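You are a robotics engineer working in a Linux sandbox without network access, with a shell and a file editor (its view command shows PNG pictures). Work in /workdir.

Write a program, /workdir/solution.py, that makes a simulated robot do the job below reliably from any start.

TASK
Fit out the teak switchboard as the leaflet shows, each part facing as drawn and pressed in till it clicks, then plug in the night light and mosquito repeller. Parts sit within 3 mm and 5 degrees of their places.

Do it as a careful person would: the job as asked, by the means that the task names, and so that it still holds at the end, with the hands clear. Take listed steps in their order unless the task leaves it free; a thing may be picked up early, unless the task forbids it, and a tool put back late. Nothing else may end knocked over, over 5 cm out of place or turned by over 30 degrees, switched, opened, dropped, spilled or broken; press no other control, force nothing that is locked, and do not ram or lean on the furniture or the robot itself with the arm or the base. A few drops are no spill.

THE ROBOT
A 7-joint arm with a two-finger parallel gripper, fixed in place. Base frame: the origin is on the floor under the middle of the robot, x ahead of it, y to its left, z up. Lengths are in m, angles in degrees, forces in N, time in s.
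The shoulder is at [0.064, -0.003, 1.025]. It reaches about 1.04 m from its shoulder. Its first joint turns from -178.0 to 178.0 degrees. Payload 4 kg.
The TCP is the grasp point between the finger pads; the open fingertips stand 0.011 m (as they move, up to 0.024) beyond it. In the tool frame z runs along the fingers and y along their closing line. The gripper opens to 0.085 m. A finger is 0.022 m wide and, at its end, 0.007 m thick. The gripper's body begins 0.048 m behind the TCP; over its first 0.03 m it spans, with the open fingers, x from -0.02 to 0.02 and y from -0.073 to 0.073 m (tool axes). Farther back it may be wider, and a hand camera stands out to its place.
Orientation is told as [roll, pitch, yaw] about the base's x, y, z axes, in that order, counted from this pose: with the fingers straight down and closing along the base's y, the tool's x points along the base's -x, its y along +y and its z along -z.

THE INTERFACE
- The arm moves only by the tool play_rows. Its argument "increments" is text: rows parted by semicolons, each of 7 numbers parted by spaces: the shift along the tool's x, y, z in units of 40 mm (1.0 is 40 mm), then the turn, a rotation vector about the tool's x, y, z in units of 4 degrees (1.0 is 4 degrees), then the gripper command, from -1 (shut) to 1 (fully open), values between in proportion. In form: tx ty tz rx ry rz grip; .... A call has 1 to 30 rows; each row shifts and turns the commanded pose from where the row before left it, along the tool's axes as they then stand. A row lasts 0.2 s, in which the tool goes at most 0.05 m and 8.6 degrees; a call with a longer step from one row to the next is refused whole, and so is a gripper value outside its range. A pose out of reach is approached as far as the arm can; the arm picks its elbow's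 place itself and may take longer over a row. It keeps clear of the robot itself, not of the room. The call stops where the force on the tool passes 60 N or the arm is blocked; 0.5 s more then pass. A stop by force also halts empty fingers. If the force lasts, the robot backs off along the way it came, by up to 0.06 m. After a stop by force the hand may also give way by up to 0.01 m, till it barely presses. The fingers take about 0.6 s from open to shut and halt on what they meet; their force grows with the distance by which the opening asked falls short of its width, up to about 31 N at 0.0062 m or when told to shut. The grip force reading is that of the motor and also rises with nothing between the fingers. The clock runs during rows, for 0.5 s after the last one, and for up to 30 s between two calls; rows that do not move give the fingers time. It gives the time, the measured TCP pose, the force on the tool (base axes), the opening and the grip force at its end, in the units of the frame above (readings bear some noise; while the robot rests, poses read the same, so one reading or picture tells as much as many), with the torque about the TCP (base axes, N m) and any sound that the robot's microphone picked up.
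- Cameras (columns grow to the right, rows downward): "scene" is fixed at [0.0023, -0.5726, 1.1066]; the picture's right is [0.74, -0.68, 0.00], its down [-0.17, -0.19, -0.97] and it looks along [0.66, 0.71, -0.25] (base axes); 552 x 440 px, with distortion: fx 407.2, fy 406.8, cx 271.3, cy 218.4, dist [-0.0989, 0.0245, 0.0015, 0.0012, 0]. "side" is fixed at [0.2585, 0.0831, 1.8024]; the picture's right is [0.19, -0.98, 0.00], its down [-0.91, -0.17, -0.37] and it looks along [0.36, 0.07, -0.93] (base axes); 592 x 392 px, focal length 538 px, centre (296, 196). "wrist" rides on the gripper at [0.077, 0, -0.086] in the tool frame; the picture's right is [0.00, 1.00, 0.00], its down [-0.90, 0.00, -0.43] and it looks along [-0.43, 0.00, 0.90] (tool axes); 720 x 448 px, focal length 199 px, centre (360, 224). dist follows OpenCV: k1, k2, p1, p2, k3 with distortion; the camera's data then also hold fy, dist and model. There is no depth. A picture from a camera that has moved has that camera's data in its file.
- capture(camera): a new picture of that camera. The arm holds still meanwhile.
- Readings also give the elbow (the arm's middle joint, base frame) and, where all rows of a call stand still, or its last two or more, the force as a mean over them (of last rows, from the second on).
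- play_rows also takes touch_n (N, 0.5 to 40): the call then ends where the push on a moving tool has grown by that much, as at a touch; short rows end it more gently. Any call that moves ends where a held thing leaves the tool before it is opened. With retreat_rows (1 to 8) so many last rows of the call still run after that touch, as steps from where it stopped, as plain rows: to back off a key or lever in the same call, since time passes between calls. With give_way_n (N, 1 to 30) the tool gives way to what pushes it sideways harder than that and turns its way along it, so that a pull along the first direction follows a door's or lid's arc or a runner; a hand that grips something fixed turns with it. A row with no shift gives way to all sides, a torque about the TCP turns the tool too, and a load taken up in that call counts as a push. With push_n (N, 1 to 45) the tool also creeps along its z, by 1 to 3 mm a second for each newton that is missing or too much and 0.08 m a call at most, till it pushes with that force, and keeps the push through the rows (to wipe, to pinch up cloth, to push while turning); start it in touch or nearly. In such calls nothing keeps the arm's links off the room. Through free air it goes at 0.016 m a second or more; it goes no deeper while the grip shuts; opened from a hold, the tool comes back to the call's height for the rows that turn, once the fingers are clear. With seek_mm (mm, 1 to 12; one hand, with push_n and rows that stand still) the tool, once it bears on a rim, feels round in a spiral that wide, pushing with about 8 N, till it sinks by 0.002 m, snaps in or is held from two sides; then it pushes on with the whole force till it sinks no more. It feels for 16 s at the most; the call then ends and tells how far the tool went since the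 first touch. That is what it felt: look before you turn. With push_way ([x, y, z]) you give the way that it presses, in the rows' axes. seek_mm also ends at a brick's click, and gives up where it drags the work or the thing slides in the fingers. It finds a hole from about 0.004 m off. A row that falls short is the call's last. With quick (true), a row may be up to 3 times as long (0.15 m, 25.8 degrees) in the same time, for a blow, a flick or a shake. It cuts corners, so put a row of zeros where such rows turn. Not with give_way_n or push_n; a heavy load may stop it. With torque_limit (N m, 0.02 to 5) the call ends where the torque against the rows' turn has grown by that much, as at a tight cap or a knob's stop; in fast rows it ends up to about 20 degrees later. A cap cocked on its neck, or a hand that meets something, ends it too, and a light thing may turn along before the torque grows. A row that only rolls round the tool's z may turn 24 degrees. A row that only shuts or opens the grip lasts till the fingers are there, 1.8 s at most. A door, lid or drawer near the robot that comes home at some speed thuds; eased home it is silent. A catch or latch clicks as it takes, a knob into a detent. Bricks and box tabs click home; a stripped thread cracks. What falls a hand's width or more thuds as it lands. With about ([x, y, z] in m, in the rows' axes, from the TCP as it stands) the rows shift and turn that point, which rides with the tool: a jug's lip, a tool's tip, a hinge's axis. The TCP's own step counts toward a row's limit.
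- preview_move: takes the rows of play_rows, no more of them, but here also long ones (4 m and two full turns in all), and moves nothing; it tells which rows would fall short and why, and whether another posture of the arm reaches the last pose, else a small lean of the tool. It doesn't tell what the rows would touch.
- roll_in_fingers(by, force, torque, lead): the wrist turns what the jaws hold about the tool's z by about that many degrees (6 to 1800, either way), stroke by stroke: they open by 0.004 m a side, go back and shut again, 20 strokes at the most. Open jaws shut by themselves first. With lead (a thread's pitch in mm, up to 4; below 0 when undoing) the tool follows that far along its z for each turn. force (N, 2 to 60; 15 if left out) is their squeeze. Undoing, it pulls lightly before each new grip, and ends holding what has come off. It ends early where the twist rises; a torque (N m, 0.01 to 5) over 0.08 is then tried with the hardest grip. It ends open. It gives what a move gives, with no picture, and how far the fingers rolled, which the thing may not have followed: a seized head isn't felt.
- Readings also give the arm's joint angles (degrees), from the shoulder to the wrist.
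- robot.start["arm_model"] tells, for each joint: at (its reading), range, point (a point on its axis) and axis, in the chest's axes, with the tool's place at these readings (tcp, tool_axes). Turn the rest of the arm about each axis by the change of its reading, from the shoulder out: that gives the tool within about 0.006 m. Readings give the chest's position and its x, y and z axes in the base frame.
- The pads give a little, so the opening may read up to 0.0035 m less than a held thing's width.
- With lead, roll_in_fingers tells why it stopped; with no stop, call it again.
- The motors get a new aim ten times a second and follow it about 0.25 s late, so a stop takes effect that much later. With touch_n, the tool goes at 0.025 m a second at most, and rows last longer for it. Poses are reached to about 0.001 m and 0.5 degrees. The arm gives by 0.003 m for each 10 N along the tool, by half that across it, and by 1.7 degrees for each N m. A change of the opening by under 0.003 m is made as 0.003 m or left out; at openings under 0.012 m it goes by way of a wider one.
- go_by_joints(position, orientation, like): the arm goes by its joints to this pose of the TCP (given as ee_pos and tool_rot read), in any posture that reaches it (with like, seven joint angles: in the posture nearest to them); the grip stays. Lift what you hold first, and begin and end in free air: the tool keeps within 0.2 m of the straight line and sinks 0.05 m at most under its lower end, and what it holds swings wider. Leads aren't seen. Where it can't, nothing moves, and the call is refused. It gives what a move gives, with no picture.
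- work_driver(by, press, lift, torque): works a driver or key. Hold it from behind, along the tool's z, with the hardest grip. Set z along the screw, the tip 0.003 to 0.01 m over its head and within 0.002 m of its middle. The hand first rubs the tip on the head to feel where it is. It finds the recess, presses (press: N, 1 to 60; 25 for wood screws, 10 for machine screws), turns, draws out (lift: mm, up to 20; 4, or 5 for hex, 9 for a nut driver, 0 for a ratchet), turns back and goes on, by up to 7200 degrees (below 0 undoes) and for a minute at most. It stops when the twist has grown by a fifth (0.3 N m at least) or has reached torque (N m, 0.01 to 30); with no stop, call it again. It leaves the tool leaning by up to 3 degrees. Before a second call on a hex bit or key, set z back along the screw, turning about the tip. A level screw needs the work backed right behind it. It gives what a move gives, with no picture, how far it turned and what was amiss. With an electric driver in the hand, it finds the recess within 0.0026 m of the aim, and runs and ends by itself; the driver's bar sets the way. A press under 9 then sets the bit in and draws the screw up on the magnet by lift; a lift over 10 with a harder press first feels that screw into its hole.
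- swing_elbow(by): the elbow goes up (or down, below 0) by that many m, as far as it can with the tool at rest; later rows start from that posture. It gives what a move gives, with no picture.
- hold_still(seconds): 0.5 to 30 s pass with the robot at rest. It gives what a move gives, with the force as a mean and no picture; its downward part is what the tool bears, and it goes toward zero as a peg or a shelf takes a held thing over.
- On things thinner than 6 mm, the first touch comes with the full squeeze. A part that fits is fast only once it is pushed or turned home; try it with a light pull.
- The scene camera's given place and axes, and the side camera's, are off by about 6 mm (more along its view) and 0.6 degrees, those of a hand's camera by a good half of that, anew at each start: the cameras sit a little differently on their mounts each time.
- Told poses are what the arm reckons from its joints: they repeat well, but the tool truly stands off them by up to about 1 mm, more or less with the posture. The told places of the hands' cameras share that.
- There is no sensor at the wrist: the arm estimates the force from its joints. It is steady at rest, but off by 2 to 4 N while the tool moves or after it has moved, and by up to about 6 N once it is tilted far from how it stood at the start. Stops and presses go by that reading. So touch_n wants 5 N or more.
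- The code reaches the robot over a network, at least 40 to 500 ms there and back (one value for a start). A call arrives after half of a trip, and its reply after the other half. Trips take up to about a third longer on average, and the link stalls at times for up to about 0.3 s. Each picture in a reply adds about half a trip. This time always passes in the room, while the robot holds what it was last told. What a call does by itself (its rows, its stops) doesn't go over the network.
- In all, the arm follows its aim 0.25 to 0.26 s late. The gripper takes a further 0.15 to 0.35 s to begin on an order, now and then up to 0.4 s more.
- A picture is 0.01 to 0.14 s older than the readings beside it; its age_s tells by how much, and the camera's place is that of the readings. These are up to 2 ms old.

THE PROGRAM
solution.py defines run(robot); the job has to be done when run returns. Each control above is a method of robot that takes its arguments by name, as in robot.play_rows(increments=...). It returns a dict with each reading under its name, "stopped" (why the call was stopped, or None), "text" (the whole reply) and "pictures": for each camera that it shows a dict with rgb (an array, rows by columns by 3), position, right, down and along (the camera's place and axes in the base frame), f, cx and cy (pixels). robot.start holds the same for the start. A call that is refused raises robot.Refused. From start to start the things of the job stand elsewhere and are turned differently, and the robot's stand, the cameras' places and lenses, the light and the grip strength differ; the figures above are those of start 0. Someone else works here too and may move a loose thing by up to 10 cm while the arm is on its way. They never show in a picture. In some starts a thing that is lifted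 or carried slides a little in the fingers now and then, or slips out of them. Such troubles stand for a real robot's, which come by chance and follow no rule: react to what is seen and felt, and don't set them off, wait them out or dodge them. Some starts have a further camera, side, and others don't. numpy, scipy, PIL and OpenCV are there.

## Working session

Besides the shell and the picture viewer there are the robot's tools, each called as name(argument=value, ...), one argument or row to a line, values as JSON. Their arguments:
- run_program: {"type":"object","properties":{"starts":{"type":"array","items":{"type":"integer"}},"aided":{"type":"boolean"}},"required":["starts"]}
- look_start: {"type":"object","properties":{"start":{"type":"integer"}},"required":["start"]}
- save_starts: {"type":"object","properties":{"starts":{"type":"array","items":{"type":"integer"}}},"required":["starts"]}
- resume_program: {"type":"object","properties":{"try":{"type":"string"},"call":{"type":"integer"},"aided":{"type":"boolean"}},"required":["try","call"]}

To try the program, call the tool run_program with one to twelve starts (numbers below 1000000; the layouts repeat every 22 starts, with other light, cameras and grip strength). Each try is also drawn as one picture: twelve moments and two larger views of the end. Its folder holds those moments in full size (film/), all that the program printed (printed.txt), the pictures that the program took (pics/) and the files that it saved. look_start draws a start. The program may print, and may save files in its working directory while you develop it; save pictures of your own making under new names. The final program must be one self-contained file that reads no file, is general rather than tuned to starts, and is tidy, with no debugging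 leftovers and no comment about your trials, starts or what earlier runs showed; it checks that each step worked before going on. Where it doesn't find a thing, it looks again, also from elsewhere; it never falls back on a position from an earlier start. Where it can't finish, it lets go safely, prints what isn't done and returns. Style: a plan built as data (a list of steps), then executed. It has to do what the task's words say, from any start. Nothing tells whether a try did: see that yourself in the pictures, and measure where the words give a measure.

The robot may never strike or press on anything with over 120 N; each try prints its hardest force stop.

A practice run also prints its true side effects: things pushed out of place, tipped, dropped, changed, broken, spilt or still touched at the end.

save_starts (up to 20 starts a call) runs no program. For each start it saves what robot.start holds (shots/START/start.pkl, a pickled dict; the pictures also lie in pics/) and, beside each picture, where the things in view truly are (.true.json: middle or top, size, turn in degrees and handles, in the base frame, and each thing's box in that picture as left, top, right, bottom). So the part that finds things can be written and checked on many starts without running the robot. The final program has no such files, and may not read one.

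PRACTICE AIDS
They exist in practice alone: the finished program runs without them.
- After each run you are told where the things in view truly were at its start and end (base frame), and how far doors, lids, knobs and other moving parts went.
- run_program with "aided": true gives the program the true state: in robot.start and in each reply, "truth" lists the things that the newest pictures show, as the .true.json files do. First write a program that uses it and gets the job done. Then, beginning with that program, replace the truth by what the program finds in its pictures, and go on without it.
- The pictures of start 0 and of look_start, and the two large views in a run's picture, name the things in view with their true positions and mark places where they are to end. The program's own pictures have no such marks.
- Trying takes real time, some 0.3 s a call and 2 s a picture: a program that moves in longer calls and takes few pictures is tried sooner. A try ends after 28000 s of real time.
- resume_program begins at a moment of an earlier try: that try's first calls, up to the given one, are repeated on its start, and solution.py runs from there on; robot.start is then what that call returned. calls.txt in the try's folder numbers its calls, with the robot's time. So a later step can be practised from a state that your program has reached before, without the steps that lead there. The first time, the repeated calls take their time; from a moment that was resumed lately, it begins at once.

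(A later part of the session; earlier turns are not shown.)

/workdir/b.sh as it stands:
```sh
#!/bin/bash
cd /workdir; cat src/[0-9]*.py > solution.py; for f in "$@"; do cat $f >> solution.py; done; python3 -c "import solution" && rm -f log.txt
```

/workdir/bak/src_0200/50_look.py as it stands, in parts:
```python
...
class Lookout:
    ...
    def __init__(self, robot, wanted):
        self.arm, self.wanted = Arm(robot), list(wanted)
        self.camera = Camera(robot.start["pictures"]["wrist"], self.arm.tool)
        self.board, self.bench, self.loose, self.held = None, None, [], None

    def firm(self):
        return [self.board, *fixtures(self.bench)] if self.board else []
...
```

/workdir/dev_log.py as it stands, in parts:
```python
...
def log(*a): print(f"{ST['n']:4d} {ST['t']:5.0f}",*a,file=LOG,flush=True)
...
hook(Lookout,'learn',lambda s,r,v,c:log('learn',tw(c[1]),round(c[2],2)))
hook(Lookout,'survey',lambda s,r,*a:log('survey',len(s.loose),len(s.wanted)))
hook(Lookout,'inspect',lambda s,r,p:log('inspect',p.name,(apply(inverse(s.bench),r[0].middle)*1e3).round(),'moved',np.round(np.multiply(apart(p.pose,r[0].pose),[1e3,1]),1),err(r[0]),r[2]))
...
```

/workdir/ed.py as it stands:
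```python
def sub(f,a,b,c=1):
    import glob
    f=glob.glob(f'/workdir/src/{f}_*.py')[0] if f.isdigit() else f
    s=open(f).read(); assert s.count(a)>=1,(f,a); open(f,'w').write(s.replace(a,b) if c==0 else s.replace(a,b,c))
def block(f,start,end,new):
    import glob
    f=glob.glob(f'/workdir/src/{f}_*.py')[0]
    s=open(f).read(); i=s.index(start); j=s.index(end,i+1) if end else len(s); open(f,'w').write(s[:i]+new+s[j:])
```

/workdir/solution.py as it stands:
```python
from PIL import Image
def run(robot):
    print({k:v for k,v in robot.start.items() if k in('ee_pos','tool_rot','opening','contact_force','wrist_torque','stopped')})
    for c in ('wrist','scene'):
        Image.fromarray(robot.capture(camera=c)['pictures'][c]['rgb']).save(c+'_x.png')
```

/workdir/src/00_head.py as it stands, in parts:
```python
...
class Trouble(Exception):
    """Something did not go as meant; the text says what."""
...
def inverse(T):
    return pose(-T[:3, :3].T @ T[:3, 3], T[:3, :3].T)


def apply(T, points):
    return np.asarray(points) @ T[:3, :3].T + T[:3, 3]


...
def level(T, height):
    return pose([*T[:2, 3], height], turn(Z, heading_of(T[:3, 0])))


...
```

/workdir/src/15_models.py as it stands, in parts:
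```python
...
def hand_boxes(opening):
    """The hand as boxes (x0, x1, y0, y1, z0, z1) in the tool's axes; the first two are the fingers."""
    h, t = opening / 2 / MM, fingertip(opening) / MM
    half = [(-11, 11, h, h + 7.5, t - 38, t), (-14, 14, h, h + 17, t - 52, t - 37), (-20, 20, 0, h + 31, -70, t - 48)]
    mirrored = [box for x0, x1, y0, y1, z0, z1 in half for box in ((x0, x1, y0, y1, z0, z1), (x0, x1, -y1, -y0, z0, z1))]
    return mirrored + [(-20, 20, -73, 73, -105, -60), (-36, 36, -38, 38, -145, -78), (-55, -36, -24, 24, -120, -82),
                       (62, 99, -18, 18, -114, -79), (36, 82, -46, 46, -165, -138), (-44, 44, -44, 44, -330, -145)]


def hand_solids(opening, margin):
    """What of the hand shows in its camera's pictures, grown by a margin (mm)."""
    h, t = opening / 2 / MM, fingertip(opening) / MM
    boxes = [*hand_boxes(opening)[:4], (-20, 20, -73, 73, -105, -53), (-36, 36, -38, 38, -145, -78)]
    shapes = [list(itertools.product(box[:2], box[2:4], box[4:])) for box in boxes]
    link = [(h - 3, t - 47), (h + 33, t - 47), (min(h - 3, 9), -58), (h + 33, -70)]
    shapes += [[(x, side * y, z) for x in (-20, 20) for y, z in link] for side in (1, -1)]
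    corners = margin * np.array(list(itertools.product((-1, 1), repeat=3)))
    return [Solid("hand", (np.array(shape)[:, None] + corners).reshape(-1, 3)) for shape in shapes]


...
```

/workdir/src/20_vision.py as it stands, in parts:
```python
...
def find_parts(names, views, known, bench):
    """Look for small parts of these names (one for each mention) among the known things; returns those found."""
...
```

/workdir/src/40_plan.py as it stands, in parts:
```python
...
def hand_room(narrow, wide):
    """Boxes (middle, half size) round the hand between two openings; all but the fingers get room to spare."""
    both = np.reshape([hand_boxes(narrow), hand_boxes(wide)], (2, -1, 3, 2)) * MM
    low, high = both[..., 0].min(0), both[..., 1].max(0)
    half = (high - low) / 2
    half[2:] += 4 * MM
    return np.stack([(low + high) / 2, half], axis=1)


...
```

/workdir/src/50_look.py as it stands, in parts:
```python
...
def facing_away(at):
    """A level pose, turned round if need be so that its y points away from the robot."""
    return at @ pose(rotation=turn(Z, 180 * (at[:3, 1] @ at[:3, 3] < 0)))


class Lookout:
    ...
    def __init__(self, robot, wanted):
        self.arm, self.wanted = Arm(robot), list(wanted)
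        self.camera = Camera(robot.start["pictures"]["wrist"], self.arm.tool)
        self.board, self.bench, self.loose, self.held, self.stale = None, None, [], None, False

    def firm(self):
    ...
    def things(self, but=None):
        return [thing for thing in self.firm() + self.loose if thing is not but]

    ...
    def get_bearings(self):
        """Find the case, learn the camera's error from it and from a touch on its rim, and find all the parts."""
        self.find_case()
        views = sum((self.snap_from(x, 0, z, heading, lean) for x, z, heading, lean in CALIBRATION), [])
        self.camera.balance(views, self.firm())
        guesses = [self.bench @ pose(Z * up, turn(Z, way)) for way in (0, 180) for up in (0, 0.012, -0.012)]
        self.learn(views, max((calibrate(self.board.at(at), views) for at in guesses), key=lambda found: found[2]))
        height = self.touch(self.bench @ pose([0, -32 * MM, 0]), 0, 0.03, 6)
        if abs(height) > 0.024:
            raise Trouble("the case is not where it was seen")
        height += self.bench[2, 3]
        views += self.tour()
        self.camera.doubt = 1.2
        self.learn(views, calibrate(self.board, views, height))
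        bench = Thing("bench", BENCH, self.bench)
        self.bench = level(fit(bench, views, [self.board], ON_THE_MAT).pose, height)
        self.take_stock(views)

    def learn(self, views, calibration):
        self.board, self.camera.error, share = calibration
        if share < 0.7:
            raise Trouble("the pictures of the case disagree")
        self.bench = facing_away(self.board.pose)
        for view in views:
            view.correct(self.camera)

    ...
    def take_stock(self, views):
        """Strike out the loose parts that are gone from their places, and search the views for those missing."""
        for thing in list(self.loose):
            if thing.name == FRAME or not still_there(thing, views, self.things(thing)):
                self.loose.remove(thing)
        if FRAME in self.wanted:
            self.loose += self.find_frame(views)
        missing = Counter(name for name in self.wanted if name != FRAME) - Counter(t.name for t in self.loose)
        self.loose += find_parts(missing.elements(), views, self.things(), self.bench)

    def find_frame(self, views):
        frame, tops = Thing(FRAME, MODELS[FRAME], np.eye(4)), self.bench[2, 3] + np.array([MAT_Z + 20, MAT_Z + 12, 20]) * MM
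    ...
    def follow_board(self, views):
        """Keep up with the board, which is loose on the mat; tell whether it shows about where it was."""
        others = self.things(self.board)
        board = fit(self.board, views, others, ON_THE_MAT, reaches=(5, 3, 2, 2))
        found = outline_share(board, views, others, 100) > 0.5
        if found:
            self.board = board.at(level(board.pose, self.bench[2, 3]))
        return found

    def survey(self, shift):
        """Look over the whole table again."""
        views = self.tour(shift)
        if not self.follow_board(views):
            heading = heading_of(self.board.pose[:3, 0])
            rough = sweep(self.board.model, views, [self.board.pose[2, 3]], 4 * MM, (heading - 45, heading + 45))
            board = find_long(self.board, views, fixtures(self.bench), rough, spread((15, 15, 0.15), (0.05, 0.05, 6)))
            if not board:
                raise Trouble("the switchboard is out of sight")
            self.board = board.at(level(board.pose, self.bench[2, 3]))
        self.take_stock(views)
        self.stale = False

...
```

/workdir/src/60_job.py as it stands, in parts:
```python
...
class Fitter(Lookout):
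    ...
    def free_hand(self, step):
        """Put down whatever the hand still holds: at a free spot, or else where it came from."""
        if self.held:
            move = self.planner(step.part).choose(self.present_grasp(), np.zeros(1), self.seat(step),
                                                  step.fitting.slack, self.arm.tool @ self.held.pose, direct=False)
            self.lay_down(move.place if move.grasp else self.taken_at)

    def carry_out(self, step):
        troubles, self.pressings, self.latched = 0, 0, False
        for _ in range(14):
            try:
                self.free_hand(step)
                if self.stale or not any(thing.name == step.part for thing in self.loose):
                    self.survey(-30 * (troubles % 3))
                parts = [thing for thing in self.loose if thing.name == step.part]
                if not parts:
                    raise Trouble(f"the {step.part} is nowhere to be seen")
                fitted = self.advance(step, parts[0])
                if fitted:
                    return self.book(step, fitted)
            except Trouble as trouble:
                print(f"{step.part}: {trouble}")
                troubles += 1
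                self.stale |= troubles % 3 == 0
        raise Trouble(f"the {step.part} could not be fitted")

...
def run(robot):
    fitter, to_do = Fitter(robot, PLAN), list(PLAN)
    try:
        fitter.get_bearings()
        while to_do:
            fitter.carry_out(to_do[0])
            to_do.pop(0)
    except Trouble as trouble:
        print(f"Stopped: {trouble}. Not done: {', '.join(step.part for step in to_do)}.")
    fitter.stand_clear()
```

```bash
cd /workdir && sed -n 1,531p src/20_vision.py
```

```text
# ---------------------------------------------------------------- pictures

class Camera:
    """What is known of the hand camera: its place on the tool, the error of that, and how it shows colours."""

    def __init__(self, picture, tool):
        u, _, vt = np.linalg.svd(np.c_[picture["right"], picture["down"], picture["along"]])
        self.place = inverse(tool) @ pose(picture["position"], u @ vt)
        self.error, self.doubt, self.table = np.eye(4), 6, colour_table(1.05 * MAT_COLOUR, 0.05)

    def balance(self, views, things):
        mat = np.vstack([view.rgb[::8, ::8][view.render(things, stride=8)[0] == MAT] for view in views])
        self.table = colour_table(np.median(mat, axis=0))
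        for view in views:
            view.correct(self)


class View:
    """A picture of the hand camera, with the tool's pose and the opening at that time."""

    def __init__(self, camera, picture, tool, opening):
        self.rgb = picture["rgb"].astype(np.float32)
        self.focal, self.centre = picture["f"], np.array([picture["cx"], picture["cy"]]) - 0.5
        self.size, self.code = np.array(self.rgb.shape[1::-1]), colour_code(self.rgb)
        self.tool, self.told, self.opening = tool, tool @ camera.place, opening
        self.correct(camera)

    def correct(self, camera):
        self.pose, self.table = self.told @ camera.error, camera.table
        self.hand = [Thing("hand", Model(hand_solids(self.opening, camera.doubt)), self.tool)]

    def cover(self, held):
        """From now on count a held thing as part of the hand."""
        grown = [Solid("hand", (s.points + 1.2 * MM * np.sign(s.points - s.middle)) / MM) for s in held.model.solids]
        self.hand = [*self.hand, Thing("hand", Model(grown), held.pose)]

    @property
    def eye(self):
        return self.pose[:3, 3]

    def project(self, points):
        local = (points - self.eye) @ self.pose[:3, :3]
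        return local[..., :2] / np.maximum(local[..., 2:], 1e-3) * self.focal + self.centre

    def depth(self, point):
        return (point - self.eye) @ self.pose[:3, 2]

    def inside(self, pixels, border=0):
        return np.all((pixels >= border) & (pixels < self.size - 1 - border), axis=-1)

    def trace(self, things, pixels):
        """What each pixel should show: its colour, its nearness (1 / depth), the thing and the solid."""
        rays = np.c_[(pixels - self.centre) / self.focal, np.ones(len(pixels))] @ self.pose[:3, :3].T
        ways = unit(rays)
        colour, nearness = np.full(len(rays), OTHER), np.zeros(len(rays))
        owner, piece = np.full(len(rays), -1), np.full(len(rays), -1)
        for number, thing in enumerate([*things, *self.hand]):
            to = thing.middle - self.eye
            chosen = np.flatnonzero((ways @ to) ** 2 >= to @ to - thing.model.radius ** 2)
            if len(chosen):
                back = inverse(thing.pose)
                index, near = cast(thing.model.solids, apply(back, self.eye), rays[chosen] @ back[:3, :3].T)
                first = near > nearness[chosen]
                chosen, index = chosen[first], index[first]
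                colour[chosen] = np.array([COLOURS.index(s.colour) for s in thing.model.solids])[index]
                nearness[chosen], owner[chosen], piece[chosen] = near[first], number, index
        return colour, nearness, owner, piece

    def render(self, things, low=(0, 0), high=None, stride=1):
        high = self.size if high is None else high
        u, v = np.meshgrid(np.arange(low[0], high[0], stride), np.arange(low[1], high[1], stride))
        return [layer.reshape(u.shape) for layer in self.trace(things, np.c_[u.ravel(), v.ravel()].astype(float))]

    def evidence(self, colour, expected, code):
        """How much better a colour explains these pixels than what is expected there."""
        usual = np.maximum(self.table[expected, code], self.table[MAT, code] - 1.5)
        return np.interp(self.table[colour, code] - usual, (-4, 3.5, 12), (-4, 3.5, 5)) * (expected != HAND)


class Window:
    """The evidence for the colours of a model in the part of a picture around a point."""

    def __init__(self, view, model, point, others, reach=0.015):
        self.view, self.model = view, model
        corners = view.project(point + (model.radius + reach) * 1.1 * DIRECTIONS[::6])
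        self.low = np.clip(corners.min(0), 0, view.size - 2).astype(int)
        self.high = np.clip(corners.max(0), self.low + 2, view.size).astype(int)
        expected, self.nearness = view.render(others, self.low, self.high)[:2]
        code = view.code[self.low[1]:self.high[1], self.low[0]:self.high[0]]
        self.open = (expected != HAND) & (self.nearness * (view.depth(point) - 0.6 * model.radius) < 1)
        self.maps = np.array([view.evidence(c, expected, code) * self.open for c in model.colours])
        self.scale = view.focal / max(view.depth(point), 0.03)
        self.floor = floor_under(point, next(thing.pose for thing in others if thing.name == "bench"))

    def penalty(self, rotations, heights):
        """What is taken off the evidence for poses at which the model would reach into the floor."""
        lowest = (rotations[:, 2] @ self.model.points.T).min(1)[:, None] + heights
        return 4 * ramp(self.floor - lowest, 3 * MM, 20 * MM)

    def blurred(self, blur):
        maps = [cv2.GaussianBlur(m, (0, 0), max(0.5, blur * self.scale)) for m in self.maps.astype(np.float32)]
        return np.pad(maps, ((0, 0), (1, 1), (1, 1)))

    def rough(self, maps, rotations, origins, count, shifts=np.zeros((1, 3))):
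        """Evidence (times m^2) for many poses at once, each at several shifts, from a few surface points."""
        points, colours, areas = self.model.silhouettes
        middles = origins + rotations @ self.model.middle
        seen_from = (np.einsum("nij,ni->nj", rotations, self.view.eye - middles) @ DIRECTIONS.T).argmax(1)
        pixels = self.view.project(points[seen_from, :count] @ rotations.transpose(0, 2, 1) + origins[:, None])
        pixels = (pixels - self.low + 1.5).astype(np.float32)
        layer = colours[seen_from, :count] * maps[0].size
        height, width = maps.shape[1:]
        scores = []
        for du, dv in self.view.project(middles.mean(0) + shifts) - self.view.project(middles.mean(0)):
            u = np.clip(pixels[..., 0] + np.float32(du), 0, width - 1).astype(np.int32)
            v = np.clip(pixels[..., 1] + np.float32(dv), 0, height - 1).astype(np.int32)
            scores.append(maps.take(layer + v * width + u).mean(1))
        return (np.array(scores).T - self.penalty(rotations, origins[:, 2:] + shifts[:, 2])) * areas[seen_from, None]

    def exact(self, thing):
        """Sums over the pixels that the thing would cover (in m^2): of evidence, of area, and of how much better
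        its small details (marks, pins) explain theirs than its main colour would."""
        colour, nearness, owner, _ = self.view.render([thing], self.low, self.high)
        v, u = np.nonzero((owner == 0) & self.open & (nearness > 0.99 * self.nearness))
        slant = self.view.depth(thing.middle) / np.linalg.norm(thing.middle - self.view.eye)
        gained = self.maps[np.searchsorted(self.model.colours, colour[v, u]), v, u]
        plain = self.maps[self.model.colours.index(COLOURS.index(self.model.solids[0].colour)), v, u]
        detail = np.isin(colour[v, u], self.model.details)
        total = gained.sum() - len(u) * self.penalty(thing.pose[None, :3, :3], thing.pose[2, 3]).item()
        return np.array([total, len(u), (gained - np.maximum(plain, 0))[detail].sum()]) * slant / self.scale ** 2


# ---------------------------------------------------------------- fitting outlines

def outline(thing, view, others):
    """Points on the thing's visible outlines: in its own frame, as pixels, their outward normals, their colours."""
    parts = []
    for number, solid in enumerate(thing.model.solids):
        world = apply(thing.pose, solid.points)
        depth, pixels = view.depth(world), view.project(world)
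        if depth.min() < 0.005:
            continue
        a = cv2.convexHull(pixels.astype(np.float32), returnPoints=False)[:, 0]
        b = np.roll(a, -1)
        side = pixels[b] - pixels[a]
        length = np.linalg.norm(side, axis=1) + 1e-9
        ends = np.cumsum(length)
        step = max(2.0, ends[-1] / 400)
        along = np.arange(step / 2, ends[-1], step)
        k = np.searchsorted(ends, along)
        share = 1 - (ends[k] - along) / length[k]
        true_share = share * depth[a[k]] / (share * depth[a[k]] + (1 - share) * depth[b[k]])
        local = solid.points[a[k]] + true_share[:, None] * (solid.points[b[k]] - solid.points[a[k]])
        parts.append(np.c_[local, pixels[a[k]] + share[:, None] * side[k], side[k, ::-1] * [1, -1] / length[k, None],
                           np.full(len(k), number)])
    rows = np.vstack(parts) if parts else np.zeros((0, 8))
    rows = rows[view.inside(rows[:, 3:5], 8)]
    pixels, normals = rows[:, 3:5], rows[:, 5:7]
    colour, nearness, owner, piece = (layer.reshape(2, -1) for layer in view.trace(
        [thing, *others], np.vstack([pixels - 1.2 * normals, pixels + 1.5 * normals])))
    good = (owner[0] == 0) & (piece[0] == rows[:, 7]) & (colour[0] != colour[1]) & (colour[1] != HAND)
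    return rows[good, :3], pixels[good], normals[good], colour[0, good]


def find_edges(thing, view, others, reach):
    """Look across each outline for the true edge: the points (own frame), the edge's pixels and the normals."""
    points, pixels, normals, colours = outline(thing, view, others)
    if not len(points):
        return points, pixels, normals
    offsets = np.arange(-reach - 2, reach + 2.01, 0.5)
    line = (pixels[:, None] + offsets[:, None] * normals[:, None]).astype(np.float32)
    beside = (0.7 * normals[:, None, ::-1] * [1, -1]).astype(np.float32)
    profile = sum(cv2.remap(view.rgb, line + k * beside, None, cv2.INTER_CUBIC) for k in (-1, 0, 1)) / 3
    nearest = np.clip(np.rint(line).astype(int), 0, view.size - 1)
    likely = view.table[colours[:, None], view.code[nearest[..., 1], nearest[..., 0]]]
    step = np.linalg.norm(profile[:, 5:-1] - profile[:, 1:-5], axis=2)
    middle, offsets = step[:, 1:-1], offsets[4:-4]
    peak = (middle >= step[:, :-2]) & (middle >= step[:, 2:]) & (middle > 12)
    fitting = np.clip(likely[:, :-8] - likely[:, 8:], -1.5, 2.5)
    merit = np.where(peak, 0.5 * np.log(middle + 1) + 0.5 * fitting - 0.7 * (offsets / reach) ** 2, -np.inf)
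    rows, k = np.flatnonzero(peak.any(1)), merit.argmax(1)[peak.any(1)]
    before, best, after = step[rows, k], step[rows, k + 1], step[rows, k + 2]
    found = offsets[k] + 0.25 * (before - after) / np.minimum(before - 2 * best + after, -1e-6)
    return points[rows], pixels[rows] + found[:, None] * normals[rows], normals[rows]


def edge_errors(view, at, edges):
    """Pixels between outline and edges, and how they grow with a twist of the thing and of the camera."""
    points, pixels, normals = edges
    relative = inverse(view.pose) @ at
    seen = apply(relative, points)
    flat = seen[:, :2] / seen[:, 2:]
    errors = ((flat * view.focal + view.centre - pixels) * normals).sum(1)
    slope = np.c_[normals, -(normals * flat).sum(1)] * view.focal / seen[:, 2:]
    own = slope @ relative[:3, :3]
    return errors, np.c_[own, np.cross(points, own)], -np.c_[slope, np.cross(seen, slope)]


def edge_weights(errors, reach):
    """Stray edges count little, and since neighbours err alike a picture counts as some forty edge points."""
    return 1 / (1 + (errors / (0.25 * reach)) ** 2) / (0.15 * reach) ** 2 * min(1.0, 40 / max(len(errors), 1))


def spread(millimetres, degrees):
    return np.r_[np.multiply(millimetres, MM) * np.ones(3), np.radians(degrees) * np.ones(3)]


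def fit(thing, views, others, sigma=spread(10, 20), frame=None, prior=None, reaches=(4, 3, 2, 2)):
    """Move a thing's outlines onto the edges in the views. It is held to a prior pose by sigma, in a frame's axes."""
    at = thing.pose
    prior = at if prior is None else prior
    axes = np.eye(3) if frame is None else frame[:3, :3].T @ prior[:3, :3]
    hold = np.kron(np.eye(2), axes) / sigma[:, None]
    for reach in reaches:
        found = [find_edges(thing.at(at), view, others, reach) for view in views]
        for _ in range(4):
            A, b = hold.T @ hold, -hold.T @ hold @ to_twist(inverse(prior) @ at)
            for view, edges in zip(views, found):
                errors, J, _ = edge_errors(view, at, edges)
                weighted = J.T * edge_weights(errors, reach)
                A, b = A + weighted @ J, b - weighted @ errors
            at = at @ from_twist(np.linalg.solve(A, b))
    return thing.at(at)


def outline_share(thing, views, others, fewest=20):
    """The share of a thing's visible outlines that lie on edges."""
    close = total = 0
    for view in views:
        total += len(outline(thing, view, others)[0])
        close += np.sum(abs(edge_errors(view, thing.pose, find_edges(thing, view, others, 2))[0]) < 1.0)
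    return close / max(total, fewest)


def calibrate(case, views, height=None):
    """Fit the level case and the camera's error on its mount together; the case's height may be known by touch.
    Returns both and the share of the case's outlines that then lie on edges."""
    at, mount, free = case.pose, np.eye(4), [0, 1, 2, 5]
    hold = np.diag(np.r_[0, 0, 0 if height is None else (0.05 * MM) ** -2, 0, spread(4, 0.5) ** -2])
    views = [copy(view) for view in views]
    for reach in (22, 16, 12, 8, 5, 3, 2, 2) if height is None else (8, 5, 3, 2, 2):
        found = [find_edges(case.at(at), view, [], reach) for view in views]
        for _ in range(5):
            A, b = hold.copy(), -hold @ np.r_[0, 0, at[2, 3] - (height or 0), 0, to_twist(mount)]
            for view, edges in zip(views, found):
                errors, own, camera = edge_errors(view, at, edges)
                J = np.c_[own[:, free], camera]
                weighted = J.T * edge_weights(errors, reach) * 4 * min(1, len(errors) / 400)
                A, b = A + weighted @ J, b - weighted @ errors
            step = np.linalg.solve(A + 1e-3 * np.eye(10), b)
            at, mount = at @ from_twist(np.r_[step[:3], 0, 0, step[3]]), mount @ from_twist(step[4:])
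            for view in views:
                view.pose = view.told @ mount
    return case.at(at), mount, outline_share(case.at(at), views, [])


# ---------------------------------------------------------------- finding things

Sighting = namedtuple("Sighting", "thing evidence match details")
ANY_TURN = np.array([Rotation.align_vectors([d], [Z])[0].as_matrix() @ turn(Z, a)
                     for d in sphere_points(110) for a in range(0, 360, 20)])


def best_views(views, point, count):
    """The views that show a point best: near, from above, not behind the hand."""
    def merit(view):
        pixel = view.project(point)
        if not view.inside(pixel, 15) or view.trace([], pixel[None])[0][0] == HAND:
< truncated lines 269-284 >
...ply(at, middle)
    for k in range(rounds):
        twists = rng.normal(size=(140, 6)) * spread(shift / MM, angle) * 0.76 ** k
        twists[0] = 0
        rotations = Rotation.from_rotvec(twists[:, 3:]).as_matrix() @ rotation
        origins = centre + twists[:, :3] - rotations @ middle
        scores = sum(w.rough(m, rotations, origins, 160)[:, 0] for w, m in zip(windows, maps))
        best = twists[np.argsort(-scores)[:7]].mean(0)
        rotation, centre = Rotation.from_rotvec(best[3:]).as_matrix() @ rotation, centre + best[:3]
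    return pose(centre - rotation @ middle, rotation), scores.max() / len(windows)


def face(thing, views, others, windows):
    """Fit a thing in each of the turns that look alike. Returns the best, and its lead in evidence over the next."""
    fitted = fit(thing, views, others)
    turned = [fit(fitted.at(fitted.pose @ T), views, others, reaches=(3, 2)) for T in thing.model.alike[1:]]
    ranked = sorted((judge(t, windows) for t in [fitted, *turned]), key=lambda s: -s.evidence)
    return ranked[0], ranked[0].evidence - ranked[1].evidence if turned else np.inf


class Hunch:
    """The guess that a spot of a part's main colour is that part; cheaply scored in every turn, pursued if good."""

    def __init__(self, name, point, views, others):
        self.name, self.point, self.others, self.views = name, point, others, best_views(views, point, 4)
        self.model, self.score = MODELS[name], 0
        if self.views:
            self.windows = [Window(view, self.model, point, others, 0.025) for view in self.views]
            shifts = np.array(list(itertools.product((-6, 0, 6), (-6, 0, 6), (-12, -4, 4)))) * MM
            origins = point - ANY_TURN @ self.model.solids[0].middle
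            resting = self.windows[0].floor - (ANY_TURN[:, 2] @ self.model.points.T).min(1)
            origins[:, 2] = np.maximum(origins[:, 2], resting + 4 * MM)
            scores = np.mean([w.rough(w.blurred(2.5 * MM), ANY_TURN, origins, 32, shifts) for w in self.windows[:3]], 0)
            self.scores, self.origins, self.score = scores.max(1), origins + shifts[scores.argmax(1)], scores.max()

    def pursue(self):
        scores, starts = self.scores.copy(), []
        while not starts or len(starts) < 6 and scores.max() > 0.7 * self.score:
            k = scores.argmax()
            starts.append(climb(self.windows, pose(self.origins[k], ANY_TURN[k]), 4 * MM, 12))
            for T in self.model.same + self.model.alike:
                scores[np.einsum("nij,ij->n", ANY_TURN, ANY_TURN[k] @ T[:3, :3]) > 1 + 2 * np.cos(0.7)] = -np.inf
        starts.sort(key=lambda start: -start[1])
        fitted = [judge(fit(Thing(self.name, self.model, at), self.views, self.others), self.windows)
                  for at, score in starts[:3] if score >= starts[0][1] - 0.15 * abs(starts[0][1])]
        return face(max(fitted, key=lambda s: s.evidence).thing, self.views, self.others, self.windows)[0]


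def spots(counts, views, known, bench):
    """For each colour so many points over the table where the views agree on it and nothing known explains it."""
    x, y = np.meshgrid(np.arange(-0.54, 0.68, 4 * MM), np.arange(-0.28, 0.2, 4 * MM))
    grid = apply(bench, np.stack([np.stack([x, y, np.full_like(x, z * MM)], -1) for z in (-40, -28, -14, 4, 24)]))
    totals, weights = {colour: np.zeros(grid.shape[:3]) for colour in counts}, np.full(grid.shape[:3], 0.2)
    for view in views:
        expected, nearness = view.render(known, stride=3)[:2]
        pixels, down = view.project(grid), unit(view.eye - grid)[..., 2]
        u, v = np.moveaxis(np.clip(pixels / 3 + 0.5, 0, view.size // 3 - 1).astype(int), -1, 0)
        weight = down.clip(0) ** 3 * view.inside(pixels)
        weight *= (expected[v, u] != HAND) & (nearness[v, u] * (view.depth(grid) - 0.02) < 1)
        weights += weight
        for colour, total in totals.items():
            total += weight * view.evidence(COLOURS.index(colour), expected, view.code[::3, ::3])[v, u]
    found = {colour: [] for colour in counts}
    for colour, total in totals.items():
        layers = np.array([cv2.GaussianBlur(layer, (0, 0), 1.3) for layer in np.maximum(total / weights, -1)])
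        strength = layers.max(0)
        while len(found[colour]) < counts[colour] and strength.max() > 0.2:
            row, column = np.unravel_index(strength.argmax(), strength.shape)
            found[colour].append(grid[layers[:, row, column].argmax(), row, column])
            strength[np.hypot(x - x[row, column], y - y[row, column]) < 0.03] = -np.inf
    return found


def overlap(a, b):
    """Whether two things would stand in each other."""
    def pierces(first, second):
        middles = apply(inverse(second.pose) @ first.pose, [s.middle for s in first.model.solids if not s.mark])
        return any(np.all(abs(middles - s.middle) < s.half + MM, axis=1).any() for s in second.model.solids)
    return pierces(a, b) or pierces(b, a)


def convincing(sighting, share):
    """A part is taken as seen if both its colours and a share of its outlines are there."""
    return sighting.match > 0.8 and sighting.match * share > 0.9


def traceable(match, share):
    """Whether sharp outlines make up for a thing's colours, which mirrored light can spoil."""
    return match > -1.5 and share > 0.72


def still_there(thing, views, others):
    """Whether the views leave room for the belief that a thing is where it was."""
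    views = best_views(views, thing.middle, 2)
    windows = [Window(view, thing.model, thing.middle, others, 0) for view in views]
    evidence, area, _ = sum((window.exact(thing) for window in windows), np.zeros(3))
    if area < 2.5e-4 or evidence > 0.25 * area:
        return True
    return traceable(evidence / area, outline_share(fit(thing, views, others, spread(2, 4), reaches=(3, 2)), views, others))


def allot(sightings, names):
    """Share out the names among the places at which things were seen, so that the evidence is greatest in all."""
    places = []
    for sighting in sorted(sightings, key=lambda s: -s.evidence):
        best, readings = next((place for place in places if overlap(sighting.thing, place[0].thing)), (sighting, {}))
        if not readings:
            places.append((best, readings))
        if sighting.evidence > 0.8 * best.evidence:
            readings.setdefault(sighting.thing.name, sighting)
    worth = [[readings[name].evidence if name in readings else 0 for name in names] for _, readings in places]
    pairs = zip(*linear_sum_assignment(np.reshape(worth, (-1, len(names))), maximize=True))
    return [places[i][1][names[k]].thing for i, k in pairs if worth[i][k] > 0]


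def find_parts(names, views, known, bench):
    """Look for small parts of these names (one for each mention) among the known things; returns those found."""
    wanted, found = list(names), []
    while wanted:
        colours, others = [MODELS[name].solids[0].colour for name in wanted], known + found
        pale = [colour for colour in colours if colour in ("white", "yellow")]
        places = spots({c: 3 + len(pale) * (c in pale) for c in colours}, views, others, bench)
        hunches = [Hunch(name, point, views, others) for name in sorted(set(wanted))
                   for point in places[MODELS[name].solids[0].colour]]
        sightings = []
        for hunch in sorted((h for h in hunches if h.score > 3e-4), key=lambda h: -h.score):
            rivals = [h.score for h in hunches if np.linalg.norm(h.point - hunch.point) < 0.02]
            peers = sorted((s.evidence for s in sightings if s.thing.name == hunch.name), reverse=True)
            ample = len(peers) > wanted.count(hunch.name) and peers[wanted.count(hunch.name)] > 1.5 * hunch.score
            if hunch.score > 0.7 * max(rivals) and not ample:
                sighting = hunch.pursue()
                share = outline_share(sighting.thing, hunch.views, others)
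                if convincing(sighting, share):
                    sightings.append(sighting._replace(evidence=sighting.evidence * share))
        new = allot(sightings, wanted)
        if not new:
            break
        found += new
        wanted = list((Counter(wanted) - Counter(thing.name for thing in new)).elements())
    return found


def tints(rgb):
    """Lightness, redness and blueness, on scales that a change of light only shifts."""
    red, green, blue = np.moveaxis(np.log(np.asarray(rgb, np.float32) + 30), -1, 0)
    return np.stack([green, 4 * (red - green), 2 * (blue - green)], axis=-1)


def from_above(views, points):
    """The colours at points of a level plane, blended from the views."""
    total, weights = 0, 0
    for view in views:
        free = (view.render([], stride=4)[0] != HAND).astype(np.float32)
        pixels, down = view.project(points).astype(np.float32), unit(view.eye - points)[..., 2]
        weight = cv2.remap(free, pixels / 4, None, cv2.INTER_NEAREST) * down.clip(0) ** 8
        total = total + cv2.remap(cv2.blur(view.rgb, (2, 2)), pixels, None, cv2.INTER_LINEAR) * weight[..., None]
        weights = weights + weight[..., None]
    return (total + 1e-5 * MAT_COLOUR) / (weights + 1e-5)


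def sweep(model, views, heights, cell, headings=(0, 180)):
    """For each height of its top, the level pose at which a long thing seen from above is most like the pictures."""
    half = np.ceil((model.high[:2] + 0.02) / cell).astype(int)
    x, y = np.meshgrid(*[np.arange(-3 * n - 1, 3 * n + 2) * cell / 3 for n in half])
    index = cast(model.solids, 10 * Z, np.c_[x.ravel(), y.ravel(), np.full(x.size, -10.0)])[0].reshape(x.shape)
    shades = np.array([np.median(SHADES[solid.colour], axis=0) for solid in model.solids] + [MAT_COLOUR])
    plan = cv2.resize(tints(shades)[index], tuple(2 * half + 1), interpolation=cv2.INTER_AREA)
    n, centre, found = int(0.55 / cell), np.mean([view.eye[:2] for view in views], axis=0), []
    x, y = np.meshgrid(*[np.arange(-n, n + 1) * cell] * 2)
    grain = np.random.default_rng(0).normal(0, 0.05, (*x.shape, 3)).astype(np.float32)
    for height in heights:
        picture, best = tints(from_above(views, np.stack([x + centre[0], y + centre[1], 0 * x + height], -1))), []
        for heading in np.arange(*headings, np.degrees(1.4 * cell / model.radius)):
            turned = cv2.warpAffine(picture, cv2.getRotationMatrix2D((n, n), heading, 1), x.shape,
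                                    borderValue=tints(MAT_COLOUR).tolist())
            _, score, _, corner = cv2.minMaxLoc(cv2.matchTemplate(turned + grain, plan, cv2.TM_CCOEFF_NORMED))
            best.append((score, heading, *(corner + half - n) * cell))
        _, heading, along, across = max(best)
        found.append(pose([*centre, height], turn(Z, heading)) @ pose([along, across, -model.solids[0].points[:, 2].max()]))
    return found


def find_long(thing, views, known, candidates, sigma):
    """The case or the frame at the best of some rough poses, either way round; None if its outlines aren't there."""
    tries = [fit(thing.at(at @ pose(rotation=turn(Z, way))), views, known, sigma, reaches=(8, 6, 4, 3, 2, 2))
             for at in candidates for way in range(0, 360, 180 * len(thing.model.same))]
    shares = [outline_share(found, views, known, 200) for found in tries]
    return tries[np.argmax(shares)] if max(shares) >= 0.7 else None


def right_end_up(cap, views):
    """The round cap with its bore at the end that shows one, and spun so that its y axis is level."""
    rings = np.array([[r * np.cos(a), r * np.sin(a), 0] for r in (1, 3, 4.5, 7, 8.5, 10) for a in np.arange(12) / 1.9])
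    vote = 0
    for view, (end, sign) in itertools.product(views, ((cap.model.low[2], -1), (cap.model.high[2], 1))):
        points = apply(cap.pose, rings * MM + end * Z)
        facing, pixels = sign * unit(view.eye - points[0]) @ cap.pose[:3, 2], view.project(points)
        if facing > 0.4 and view.inside(pixels).all():
            light = np.log(cv2.remap(view.rgb, pixels[None].astype(np.float32), None, cv2.INTER_LINEAR)[0].sum(1) + 30)
            vote += sign * facing * (light[:36].std() - light[36:].std() - 0.06)
    axis = cap.pose[:3, 2] * (-1 if vote > 0 else 1)
    level = unit(np.cross(axis, Z if abs(axis[2]) < 0.9 else cap.middle * [1, 1, 0]))
    rotation = np.c_[np.cross(level, axis), level, axis]
    return cap.at(pose(cap.middle - rotation @ cap.model.middle, rotation))


def identify(part, views, others):
    """A part as it lies near where it was seen before (or None), and its lead in evidence over other facings."""
    hunch = Hunch(part.name, apply(part.pose, part.model.solids[0].middle), views, others)
    if not hunch.views:
        return None, 0
    sightings = [face(thing, hunch.views, others, hunch.windows) for thing in (part, hunch.pursue().thing)]
    for seen, lead in sorted(sightings, key=lambda pair: -pair[0].evidence):
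        share = outline_share(seen.thing, hunch.views, others)
        if convincing(seen, share) and share > 0.5 or traceable(seen.match, share):
            return right_end_up(seen.thing, views) if part.name == CAP else seen.thing, lead
    return None, 0


# These show too little in the hand to be fitted freely; they are carried upright, so they can only slide down.
ONLY_SINKING = {FRAME: spread((0.25, 0.25, 3), (0.5, 4, 0.5)), CAP: spread((0.1, 0.1, 3), 0.2)}


def fit_held(guesses, view):
    """A part between the fingers, where it can have slid along the pads and turned about their closing line.
    One picture tells its distance poorly, so it is taken to sit as it was gripped unless its outlines say otherwise.
    Returns the best fit from near the guesses or, if that is poor, from farther off, and its merit."""
    view, tip, taken = copy(view), view.tool @ pose(Z * 0.012), guesses[0]
    view.hand = []

    def fitted(part, handicap, sigma=spread((2, 0.3, 2), (0.8, 4, 0.8)), frame=view.tool):
        part = fit(part, [view], [], sigma, frame, reaches=(5, 4, 3, 2, 2))
        return part, outline_share(part, [view], []) - handicap

    if taken.name in ONLY_SINKING:
        found = [fitted(taken.at(taken.pose @ pose(-Z * by * MM)), by / 200, ONLY_SINKING[taken.name], None) for by in (0, 5, 10)]
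        return max(found, key=lambda pair: pair[1])
    found = [fitted(part, 0.03 * k) for k, part in enumerate(guesses)]
    sight = unit(taken.middle - view.eye)
    along_sight = pose(rotation=np.c_[np.cross(view.tool[:3, 1], sight), view.tool[:3, 1], sight])
    unmoved = fitted(taken, -0.1, spread((0.5, 0.3, 0.08), (0.8, 0.4, 0.8)), along_sight)
    if np.linalg.norm(unmoved[0].middle - taken.middle) < 2 * MM:
        found.append(unmoved)
    if max(share for _, share in found) < 0.75:
        for x, z, angle in itertools.product((0, -5, 5), (0, 5, -5), (0, -12, 12, -26, 26)):
            slid = tip @ pose(np.array([x, 0, z]) * MM, turn(Y, angle)) @ inverse(tip) @ taken.pose
            found.append(fitted(taken.at(slid), 0.05 + abs(angle) / 300))
    return max(found, key=lambda pair: pair[1])
```

```bash
cd /workdir && export OMP_NUM_THREADS=1 OPENBLAS_NUM_THREADS=1 && (python3 t28.py 0 4 9 14 18 21 > /tmp/before.txt 2>&1 &) ; sleep 3; cat lib.py | head -20; python3 - <<'E'
from ed import *
sub('15','''the first two are the fingers."""''','''the first four are the fingers\' pads and backs."""''')
sub('15','''    half = [(-11, 11, h, h + 7.5, t - 38, t), (-14, 14, h, h + 17, t - 52, t - 37), (-20, 20, 0, h + 31, -70, t - 48)]
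''','''    half = [(-11, 11, h, h + 7.5, t - 38, t), (-8, 8, h, h + 13.5, t - 38, t - 4),
            (-14, 14, h, h + 17, t - 52, t - 37), (-20, 20, 0, h + 31, -70, t - 48)]
''')
sub('15','hand_boxes(opening)[:4]','hand_boxes(opening)[:6]')
sub('40','half[2:] += 4 * MM','half[4:] += 4 * MM')

sub('50','''    def survey(self, shift):
        """Look over the whole table again."""
''','''    def survey(self, shift, afresh):
        """Look over the whole table again; if afresh, with no trust in what was thought to lie beside the board."""
''')
sub('50','''            self.board = board.at(level(board.pose, self.bench[2, 3]))
        self.take_stock(views)
        self.stale = False
''','''            self.board = board.at(level(board.pose, self.bench[2, 3]))
        if afresh:
            back = inverse(self.board.pose)
            self.loose = [thing for thing in self.loose if np.all(abs(apply(back, thing.middle))[:2] < CASE.high[:2])]
        self.take_stock(views)
''')
sub('50','''        self.loose += find_parts(missing.elements(), views, self.things(), self.bench)
''','''        self.loose += find_parts(missing.elements(), views, self.things(), self.bench)
        self.stale = False
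''')
sub('50','''        self.take_stock(views)

    def learn(''','''        self.take_stock(views)
        self.oriented = True

    def learn(''')
sub('50','''        self.board, self.bench, self.loose, self.held, self.stale = None, None, [], None, False
''','''        self.board, self.bench, self.loose, self.held = None, None, [], None
        self.oriented = self.stale = False
''')
sub('60','''                self.free_hand(step)
                if self.stale or not any(thing.name == step.part for thing in self.loose):
                    self.survey(-30 * (troubles % 3))
''','''                if not self.oriented:
                    self.get_bearings()
                self.free_hand(step)
                if self.stale or not any(thing.name == step.part for thing in self.loose):
                    self.survey(-15 * (troubles % 5), afresh=troubles > 2)
''')
sub('60','''        fitter.get_bearings()
        while to_do:''','''        while to_do:''')
sub('/workdir/dev_log.py',"lambda s,r,*a:log('survey',len(s.loose),len(s.wanted))","lambda s,r,*a,**k:log('survey',k,len(s.loose),len(s.wanted))")
E
sleep 200; cat /tmp/before.txt
```

```text
import glob,pickle,time,sys,json
import dv
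for f in sorted(glob.glob('/workdir/src/[0-9]*.py')): exec(compile(open(f).read(),f,'exec'))
np.set_printoptions(suppress=True,linewidth=170)
NAME={'rocker module':'rocker','fuse module':'fuse module','indicator module':'indicator','fan regulator module':'fan regulator','two-pin module':'two-pin socket','three-pin module':'three-pin socket','cover frame':'cover frame','porcelain fuse carrier':'fuse carrier','regulator cap':'regulator cap','night light':'night light','mosquito repeller':'mosquito repeller'}
MOUNT=pose([0.077,0,-0.086],np.c_[[0,1,0],[-0.9021,0,-0.4314],[-0.4314,0,0.9021]])
_s=pickle.load(open('/workdir/shots/0/start.pkl','rb')); CAM0=Camera(_s['pictures']['wrist'],read_pose(_s))
def views_of(run):
    S=dv.load(run); V={}
    for n,(p,r) in S.items():
        if 'dist' in p: continue
        V[n]=View(CAM0,p,told_pose(p)@inverse(CAM0.place),r.get('opening',0.085))
    return V,dv.truths(S)
import os
def setup(run):
    V,T=views_of(run); fr=[t for t in T if t['name']=='cover frame'][0]
    B=pose(fr['centre'],turn(Z,fr['yaw']))@pose([0,0.13,0.03]); case=Thing('case',CASE,B)
    cv=[v for n,v in V.items() if n.startswith('case') or n.startswith('sv')]
    cam=copy(CAM0); cam.balance(cv,[case,Thing('bench',BENCH,B)])
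    for v in cv: v.correct(cam)
0 36s  | fus [37 w42 c3 38>37]103 [20 w42 c4 63>40 r8] | nig [1 w40 c0 0>0 r0] | mos [21 w40 c0 20>20]90 [12 w40 c1 40>50 r0]
4 30s  | fus [34 w42 c3 12>13]103 [20 w42 c4 63>40 r8] | nig [0 w40 c0 0>0 r0] | mos [16 w42 c0 0>0]90 [7 w42 c1 60>30 r0]
9 31s  | fus [35 w42 c3 22>23]103 [20 w42 c4 63>40 r8] | nig [0 w40 c0 0>0 r0] | mos [22 w40 c0 30>30]90 [13 w40 c0 50>40]0 [0 w42 c0 0>0 r0]
14 19s  | fus [34 w42 c3 18>17]103 [20 w42 c4 63>40 r8] | nig [0 w40 c0 0>0 r0] | mos [8 w42 c1 50>40 r0]
18 16s  | fus [21 w42 c4 52>50 r8] | nig [0 w40 c0 0>0 r0] | mos [17 w42 c1 20>20]90 [7 w42 c0 60>30 r0]
21 15s  | fus [21 w42 c4 52>50 r8] | nig [0 w40 c0 0>0 r0] | mos [20 w40 c0 20>20]90 [11 w40 c1 40>50 r0]
```

```bash
cd /workdir && export OMP_NUM_THREADS=1 OPENBLAS_NUM_THREADS=1 && python3 - <<'E'
from ed import *
sub('50','''        self.board, self.camera.error, share = calibration
        if share < 0.7:
            raise Trouble("the pictures of the case disagree")
        self.bench = facing_away(self.board.pose)
''','''        case, error, share = calibration
        if share < 0.7:
            raise Trouble("the pictures of the case disagree")
        self.board, self.bench, self.camera.error = case, facing_away(case.pose), error
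''')
E
(python3 t28.py 0 1 2 3 4 5 6 7 8 9 10 > /tmp/a1.txt 2>&1 &); python3 t28.py 11 12 13 14 15 16 17 18 19 20 21 > /tmp/a2.txt 2>&1; sleep 20; cat /tmp/a1.txt /tmp/a2.txt
```

```text
0 44s  | fus [37 w42 c3 38>37]103 [20 w42 c4 63>40 r8] | nig [1 w40 c0 0>0 r0] | mos [21 w40 c0 20>20]90 [12 w40 c1 40>50 r0]
1 51s  | fus [36 w42 c3 22>23]103 [20 w42 c4 63>40 r8] | nig [12 w40 c2 33>50 r0] | mos [15 w40 c1 30>60]0 [0 w42 c0 0>0 r0]
2 44s  | fus [35 w42 c3 18>17]103 [20 w42 c4 63>40 r8] | nig [30 w41 c4 14>14]82 [7 w40 c1 52>30 r0] | mos [17 w42 c1 0>0]90 [7 w42 c0 60>30 r0]
3 39s  | fus [45 w43 c4 17>18]103 [20 w42 c4 63>40 r8] | nig [33 w66 c6 7>8]82 [7 w40 c1 52>30 r0] | mos [16 w42 c0 10>10]90 [7 w42 c1 60>30 r0]
4 29s  | fus [34 w42 c3 12>13]103 [20 w42 c4 63>40 r8] | nig [0 w40 c0 0>0 r0] | mos [7 w42 c0 60>30 r0]
5 38s  | fus [44 w43 c4 22>21]103 [20 w42 c4 63>40 r8] | nig [3 w40 c0 10>10 r0] | mos [35 w50 c4 45>45]90 [7 w42 c1 60>30 r0]
6 54s  | fus [34 w42 c3 2>3]103 [20 w42 c4 63>40 r8] | nig [30 w41 c4 14>14]82 [7 w40 c1 52>30 r0] | mos [23 w40 c1 10>10]90 [13 w40 c0 50>40]0 [0 w42 c0 0>0 r0]
7 35s  | fus [34 w42 c3 18>17]103 [20 w42 c4 63>40 r8] | nig [1 w40 c0 0>0 r0] | mos [16 w42 c0 20>20]90 [7 w42 c0 60>30 r0]
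8 26s  | fus [22 w42 c4 52>50 r8] | nig [12 w40 c3 53>30 r0] | mos [18 w42 c1 20>20]90 [7 w42 c1 60>30 r0]
11 24s  | fus [19 w42 c4 62>40 r6] | nig [0 w40 c0 0>0 r0] | mos [20 w40 c0 10>10]90 [11 w40 c1 40>50 r0]
12 60s  | fus [36 w42 c3 12>13]103 [20 w42 c4 63>40 r8] | nig [21 w24 c1 15>34]82T [7 w40 c1 52>30 r0] | mos [21 w40 c0 20>20]90 [13 w40 c0 50>40]0 [0 w42 c0 0>0 r0]
13 41s  | fus [34 w42 c3 12>13]103 [20 w42 c4 63>40 r8] | nig [21 w24 c1 18>34]82T [7 w40 c1 52>30 r0] | mos [16 w42 c0 20>20]90 [7 w42 c0 60>30 r0]
14 33s  | fus [34 w42 c3 18>17]103 [20 w42 c4 63>40 r8] | nig [0 w40 c0 0>0 r0] | mos [20 w40 c0 10>10]90 [11 w40 c1 40>50 r0]
15 37s  | fus [43 w43 c4 12>12]103 [20 w42 c4 63>40 r8] | nig [0 w40 c0 0>0 r0] | mos [16 w42 c0 0>0]90 [7 w42 c1 60>30 r0]
16 26s  | fus [34 w42 c3 18>17]103 [20 w42 c4 63>40 r8] | nig [0 w40 c0 0>0 r0] | mos [0 w42 c0 0>0 r0]
17 24s  | fus [44 w43 c4 17>18]103 [20 w42 c4 63>40 r8] | nig [0 w40 c0 0>0 r0] | mos [7 w42 c0 60>30 r0]
18 18s  | fus [21 w42 c4 52>50 r8] | nig [0 w40 c0 0>0 r0] | mos [21 w40 c1 20>20]90 [11 w40 c1 40>50 r0]
19 37s  | fus [38 w42 c3 42>43]103 [20 w42 c4 63>40 r8] | nig [0 w40 c0 0>0 r0] | mos [15 w40 c1 60>30]0 [0 w42 c0 0>0 r0]
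20 44s  | fus [49 w24 c5 32>32]103 [20 w42 c4 63>40 r8] | nig [0 w40 c0 0>0 r0] | mos [21 w40 c0 10>10]90 [13 w40 c0 50>40]0 [0 w42 c0 0>0 r0]
21 18s  | fus [21 w42 c4 52>50 r8] | nig [0 w40 c0 0>0 r0] | mos [15 w42 c0 20>20]90 [7 w42 c0 60>30 r0]
```

```bash
cd /workdir && cp -r src bak/src_0640 && ./b.sh dev_log.py
```

```text
(no output)
```

run_program(
  starts=[110,111,114,115,119,120,121,124,125,128,129,131],
  aided=true,
)

```text
start 110: the simulator could not run this start; take another

start 111: the simulator could not run this start; take another

start 114: the program ran to its end; ended at 1772 s after 725 calls; force stops 0; side effects: none; picture: runs/024_start114/film.png
truly, at the start (base frame, m): rocker module middle [0.539, 0.336, 0.758], turned -118.0 degrees; rocker module middle [0.65, 0.437, 0.758], turned 78.0 degrees; rocker module middle [0.484, -0.185, 0.758], turned -44.0 degrees; rocker module middle [0.464, -0.313, 0.754], turned -169.0 degrees; fuse module middle [0.619, 0.376, 0.758], turned -13.0 degrees; indicator module middle [0.795, 0.13, 0.758], turned 48.0 degrees; fan regulator module middle [0.53, 0.399, 0.77], turned 73.0 degrees; two-pin module middle [0.457, -0.04, 0.752], turned -180.0 degrees; three-pin module middle [0.645, -0.131, 0.765], turned -5.0 degrees; cover frame middle [0.537, 0.09, 0.761], turned -90.0 degrees; porcelain fuse carrier middle [0.769, 0.234, 0.758], turned -159.0 degrees; regulator cap middle [0.584, -0.328, 0.756], turned -50.0 degrees; night light middle [0.709, -0.155, 0.782], turned -90.0 degrees; mosquito repeller middle [0.659, -0.227, 0.767], turned 156.0 degrees; teak switch case middle [0.667, 0.09, 0.769], turned -90.0 degrees; switchboard work board middle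 [0.647, 0.09, 0.749], turned -90.0 degrees
truly, at the end (base frame, m): rocker module middle [0.667, 0.14, 0.792], turned -90.0 degrees; rocker module middle [0.667, 0.012, 0.791], turned -90.0 degrees; rocker module middle [0.667, 0.166, 0.791], turned -90.0 degrees; rocker module middle [0.667, 0.064, 0.791], turned -90.0 degrees; fuse module middle [0.667, 0.218, 0.789], turned -90.0 degrees; indicator module middle [0.667, 0.192, 0.79], turned 90.0 degrees; fan regulator module middle [0.667, 0.102, 0.795], turned -90.0 degrees; two-pin module middle [0.667, 0.038, 0.789], turned -91.0 degrees; three-pin module middle [0.667, -0.026, 0.789], turned -90.0 degrees; cover frame middle [0.667, 0.09, 0.797], turned 90.0 degrees; porcelain fuse carrier middle [0.668, 0.218, 0.812], turned -90.0 degrees; regulator cap middle [0.667, 0.102, 0.816], turned -109.0 degrees; night light middle [0.668, 0.038, 0.826], turned -91.0 degrees; mosquito repeller middle [0.667, -0.026, 0.818], turned -90.0 degrees; teak switch case middle [0.667, 0.09, 0.769], turned -90.0 degrees; switchboard work board middle [0.647, 0.09, 0.749], turned -90.0 degrees
night light: the night light may not be home

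start 115: the simulator could not run this start; take another

start 119: the simulator could not run this start; take another

start 120: the simulator could not run this start; take another

start 121: the simulator could not run this start; take another

start 124: the simulator could not run this start; take another

start 125: the simulator could not run this start; take another

start 128: the simulator could not run this start; take another

start 129: the simulator could not run this start; take another

start 131: the simulator could not run this start; take another
```

```bash
cd /workdir; ls runs | tail -15; for d in runs/024_*; do echo $d $(ls $d | tr '\n' ' '); tail -n 2 $d/log.txt 2>/dev/null | cut -c1-200; done; df -h . /tmp | cat; free -m; du -sh runs
```

```text
022_start67
022_start73
023_start39
024_start110
024_start111
024_start114
024_start115
024_start119
024_start120
024_start121
024_start124
024_start125
024_start128
024_start129
024_start131
runs/024_start110 log.txt pics printed.txt solution.py st
  19    55 touch 0.0
  40    88 learn [-3.3 -0.4 -5.8 -0.3  0.4 -0.3] 0.78
runs/024_start111 log.txt pics printed.txt solution.py st
  19    53 touch -0.3
  41    95 learn [ 1.6 -2.2 -1.6 -0.3  0.1 -0.1] 0.91
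runs/024_start114 calls.txt film film.png log.txt pics printed.txt solution.py st
 723  1768 FITTED mosquito repeller ERR [ 0.5  0.4 -0.6] tilt 0.0/0 yaw -89.8/-90.0 real 1955 cpu 223 pics 155
 725  1772 END real 1957 cpu 223 pics 155
runs/024_start115 log.txt pics printed.txt solution.py st
  20    55 touch -0.4
  42    90 learn [-2.9 -1.2 -1.9  0.   0.3  0.4] 0.92
runs/024_start119 log.txt pics printed.txt solution.py st
  21    60 touch -0.5
  43    96 learn [ 0.1  0.3 -3.4 -0.3 -0.1  0. ] 0.95
runs/024_start120 log.txt pics printed.txt solution.py st
  19    58 touch 0.3
  40   100 learn [ 1.2 -0.8 -0.9 -0.4  0.2  0.2] 0.93
runs/024_start121 log.txt pics printed.txt solution.py st
  22    56 touch -0.5
  43   100 learn [-1.3 -2.  -8.2 -0.2 -0.1  0. ] 0.93
runs/024_start124 log.txt pics printed.txt solution.py st
  19    57 touch 0.2
  40    94 learn [-0.8 -0.4 -0.2 -0.3 -0.1  0.1] 0.94
runs/024_start125 log.txt pics printed.txt solution.py st
  19    50 touch -0.9
  40    86 learn [-0.9 -2.9 -1.2 -0.1  0.1 -0.7] 0.89
runs/024_start128 log.txt pics printed.txt solution.py st
  21    57 touch 0.3
  42    90 learn [-3.1 -2.4 -3.5  0.1  0.1 -0.1] 0.91
runs/024_start129 log.txt pics printed.txt solution.py st
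  20    57 touch -0.2
  41    97 learn [-0.9  2.2 -0.  -0.1  0.  -0. ] 0.96
runs/024_start131 log.txt pics printed.txt solution.py st
  21    58 touch 0.1
  42    93 learn [ 1.3 -1.5 -2.  -0.2  0.2  0.1] 0.94
Filesystem      Size  Used Avail Use% Mounted on
/dev/vda        252G  4.1G   78G   6% /
/dev/vda        252G  4.1G   78G   6% /
               total        used        free      shared  buff/cache   available
Mem:            3984         361        3585          13         265        3622
Swap:              0           0           0
2.6G	runs
```

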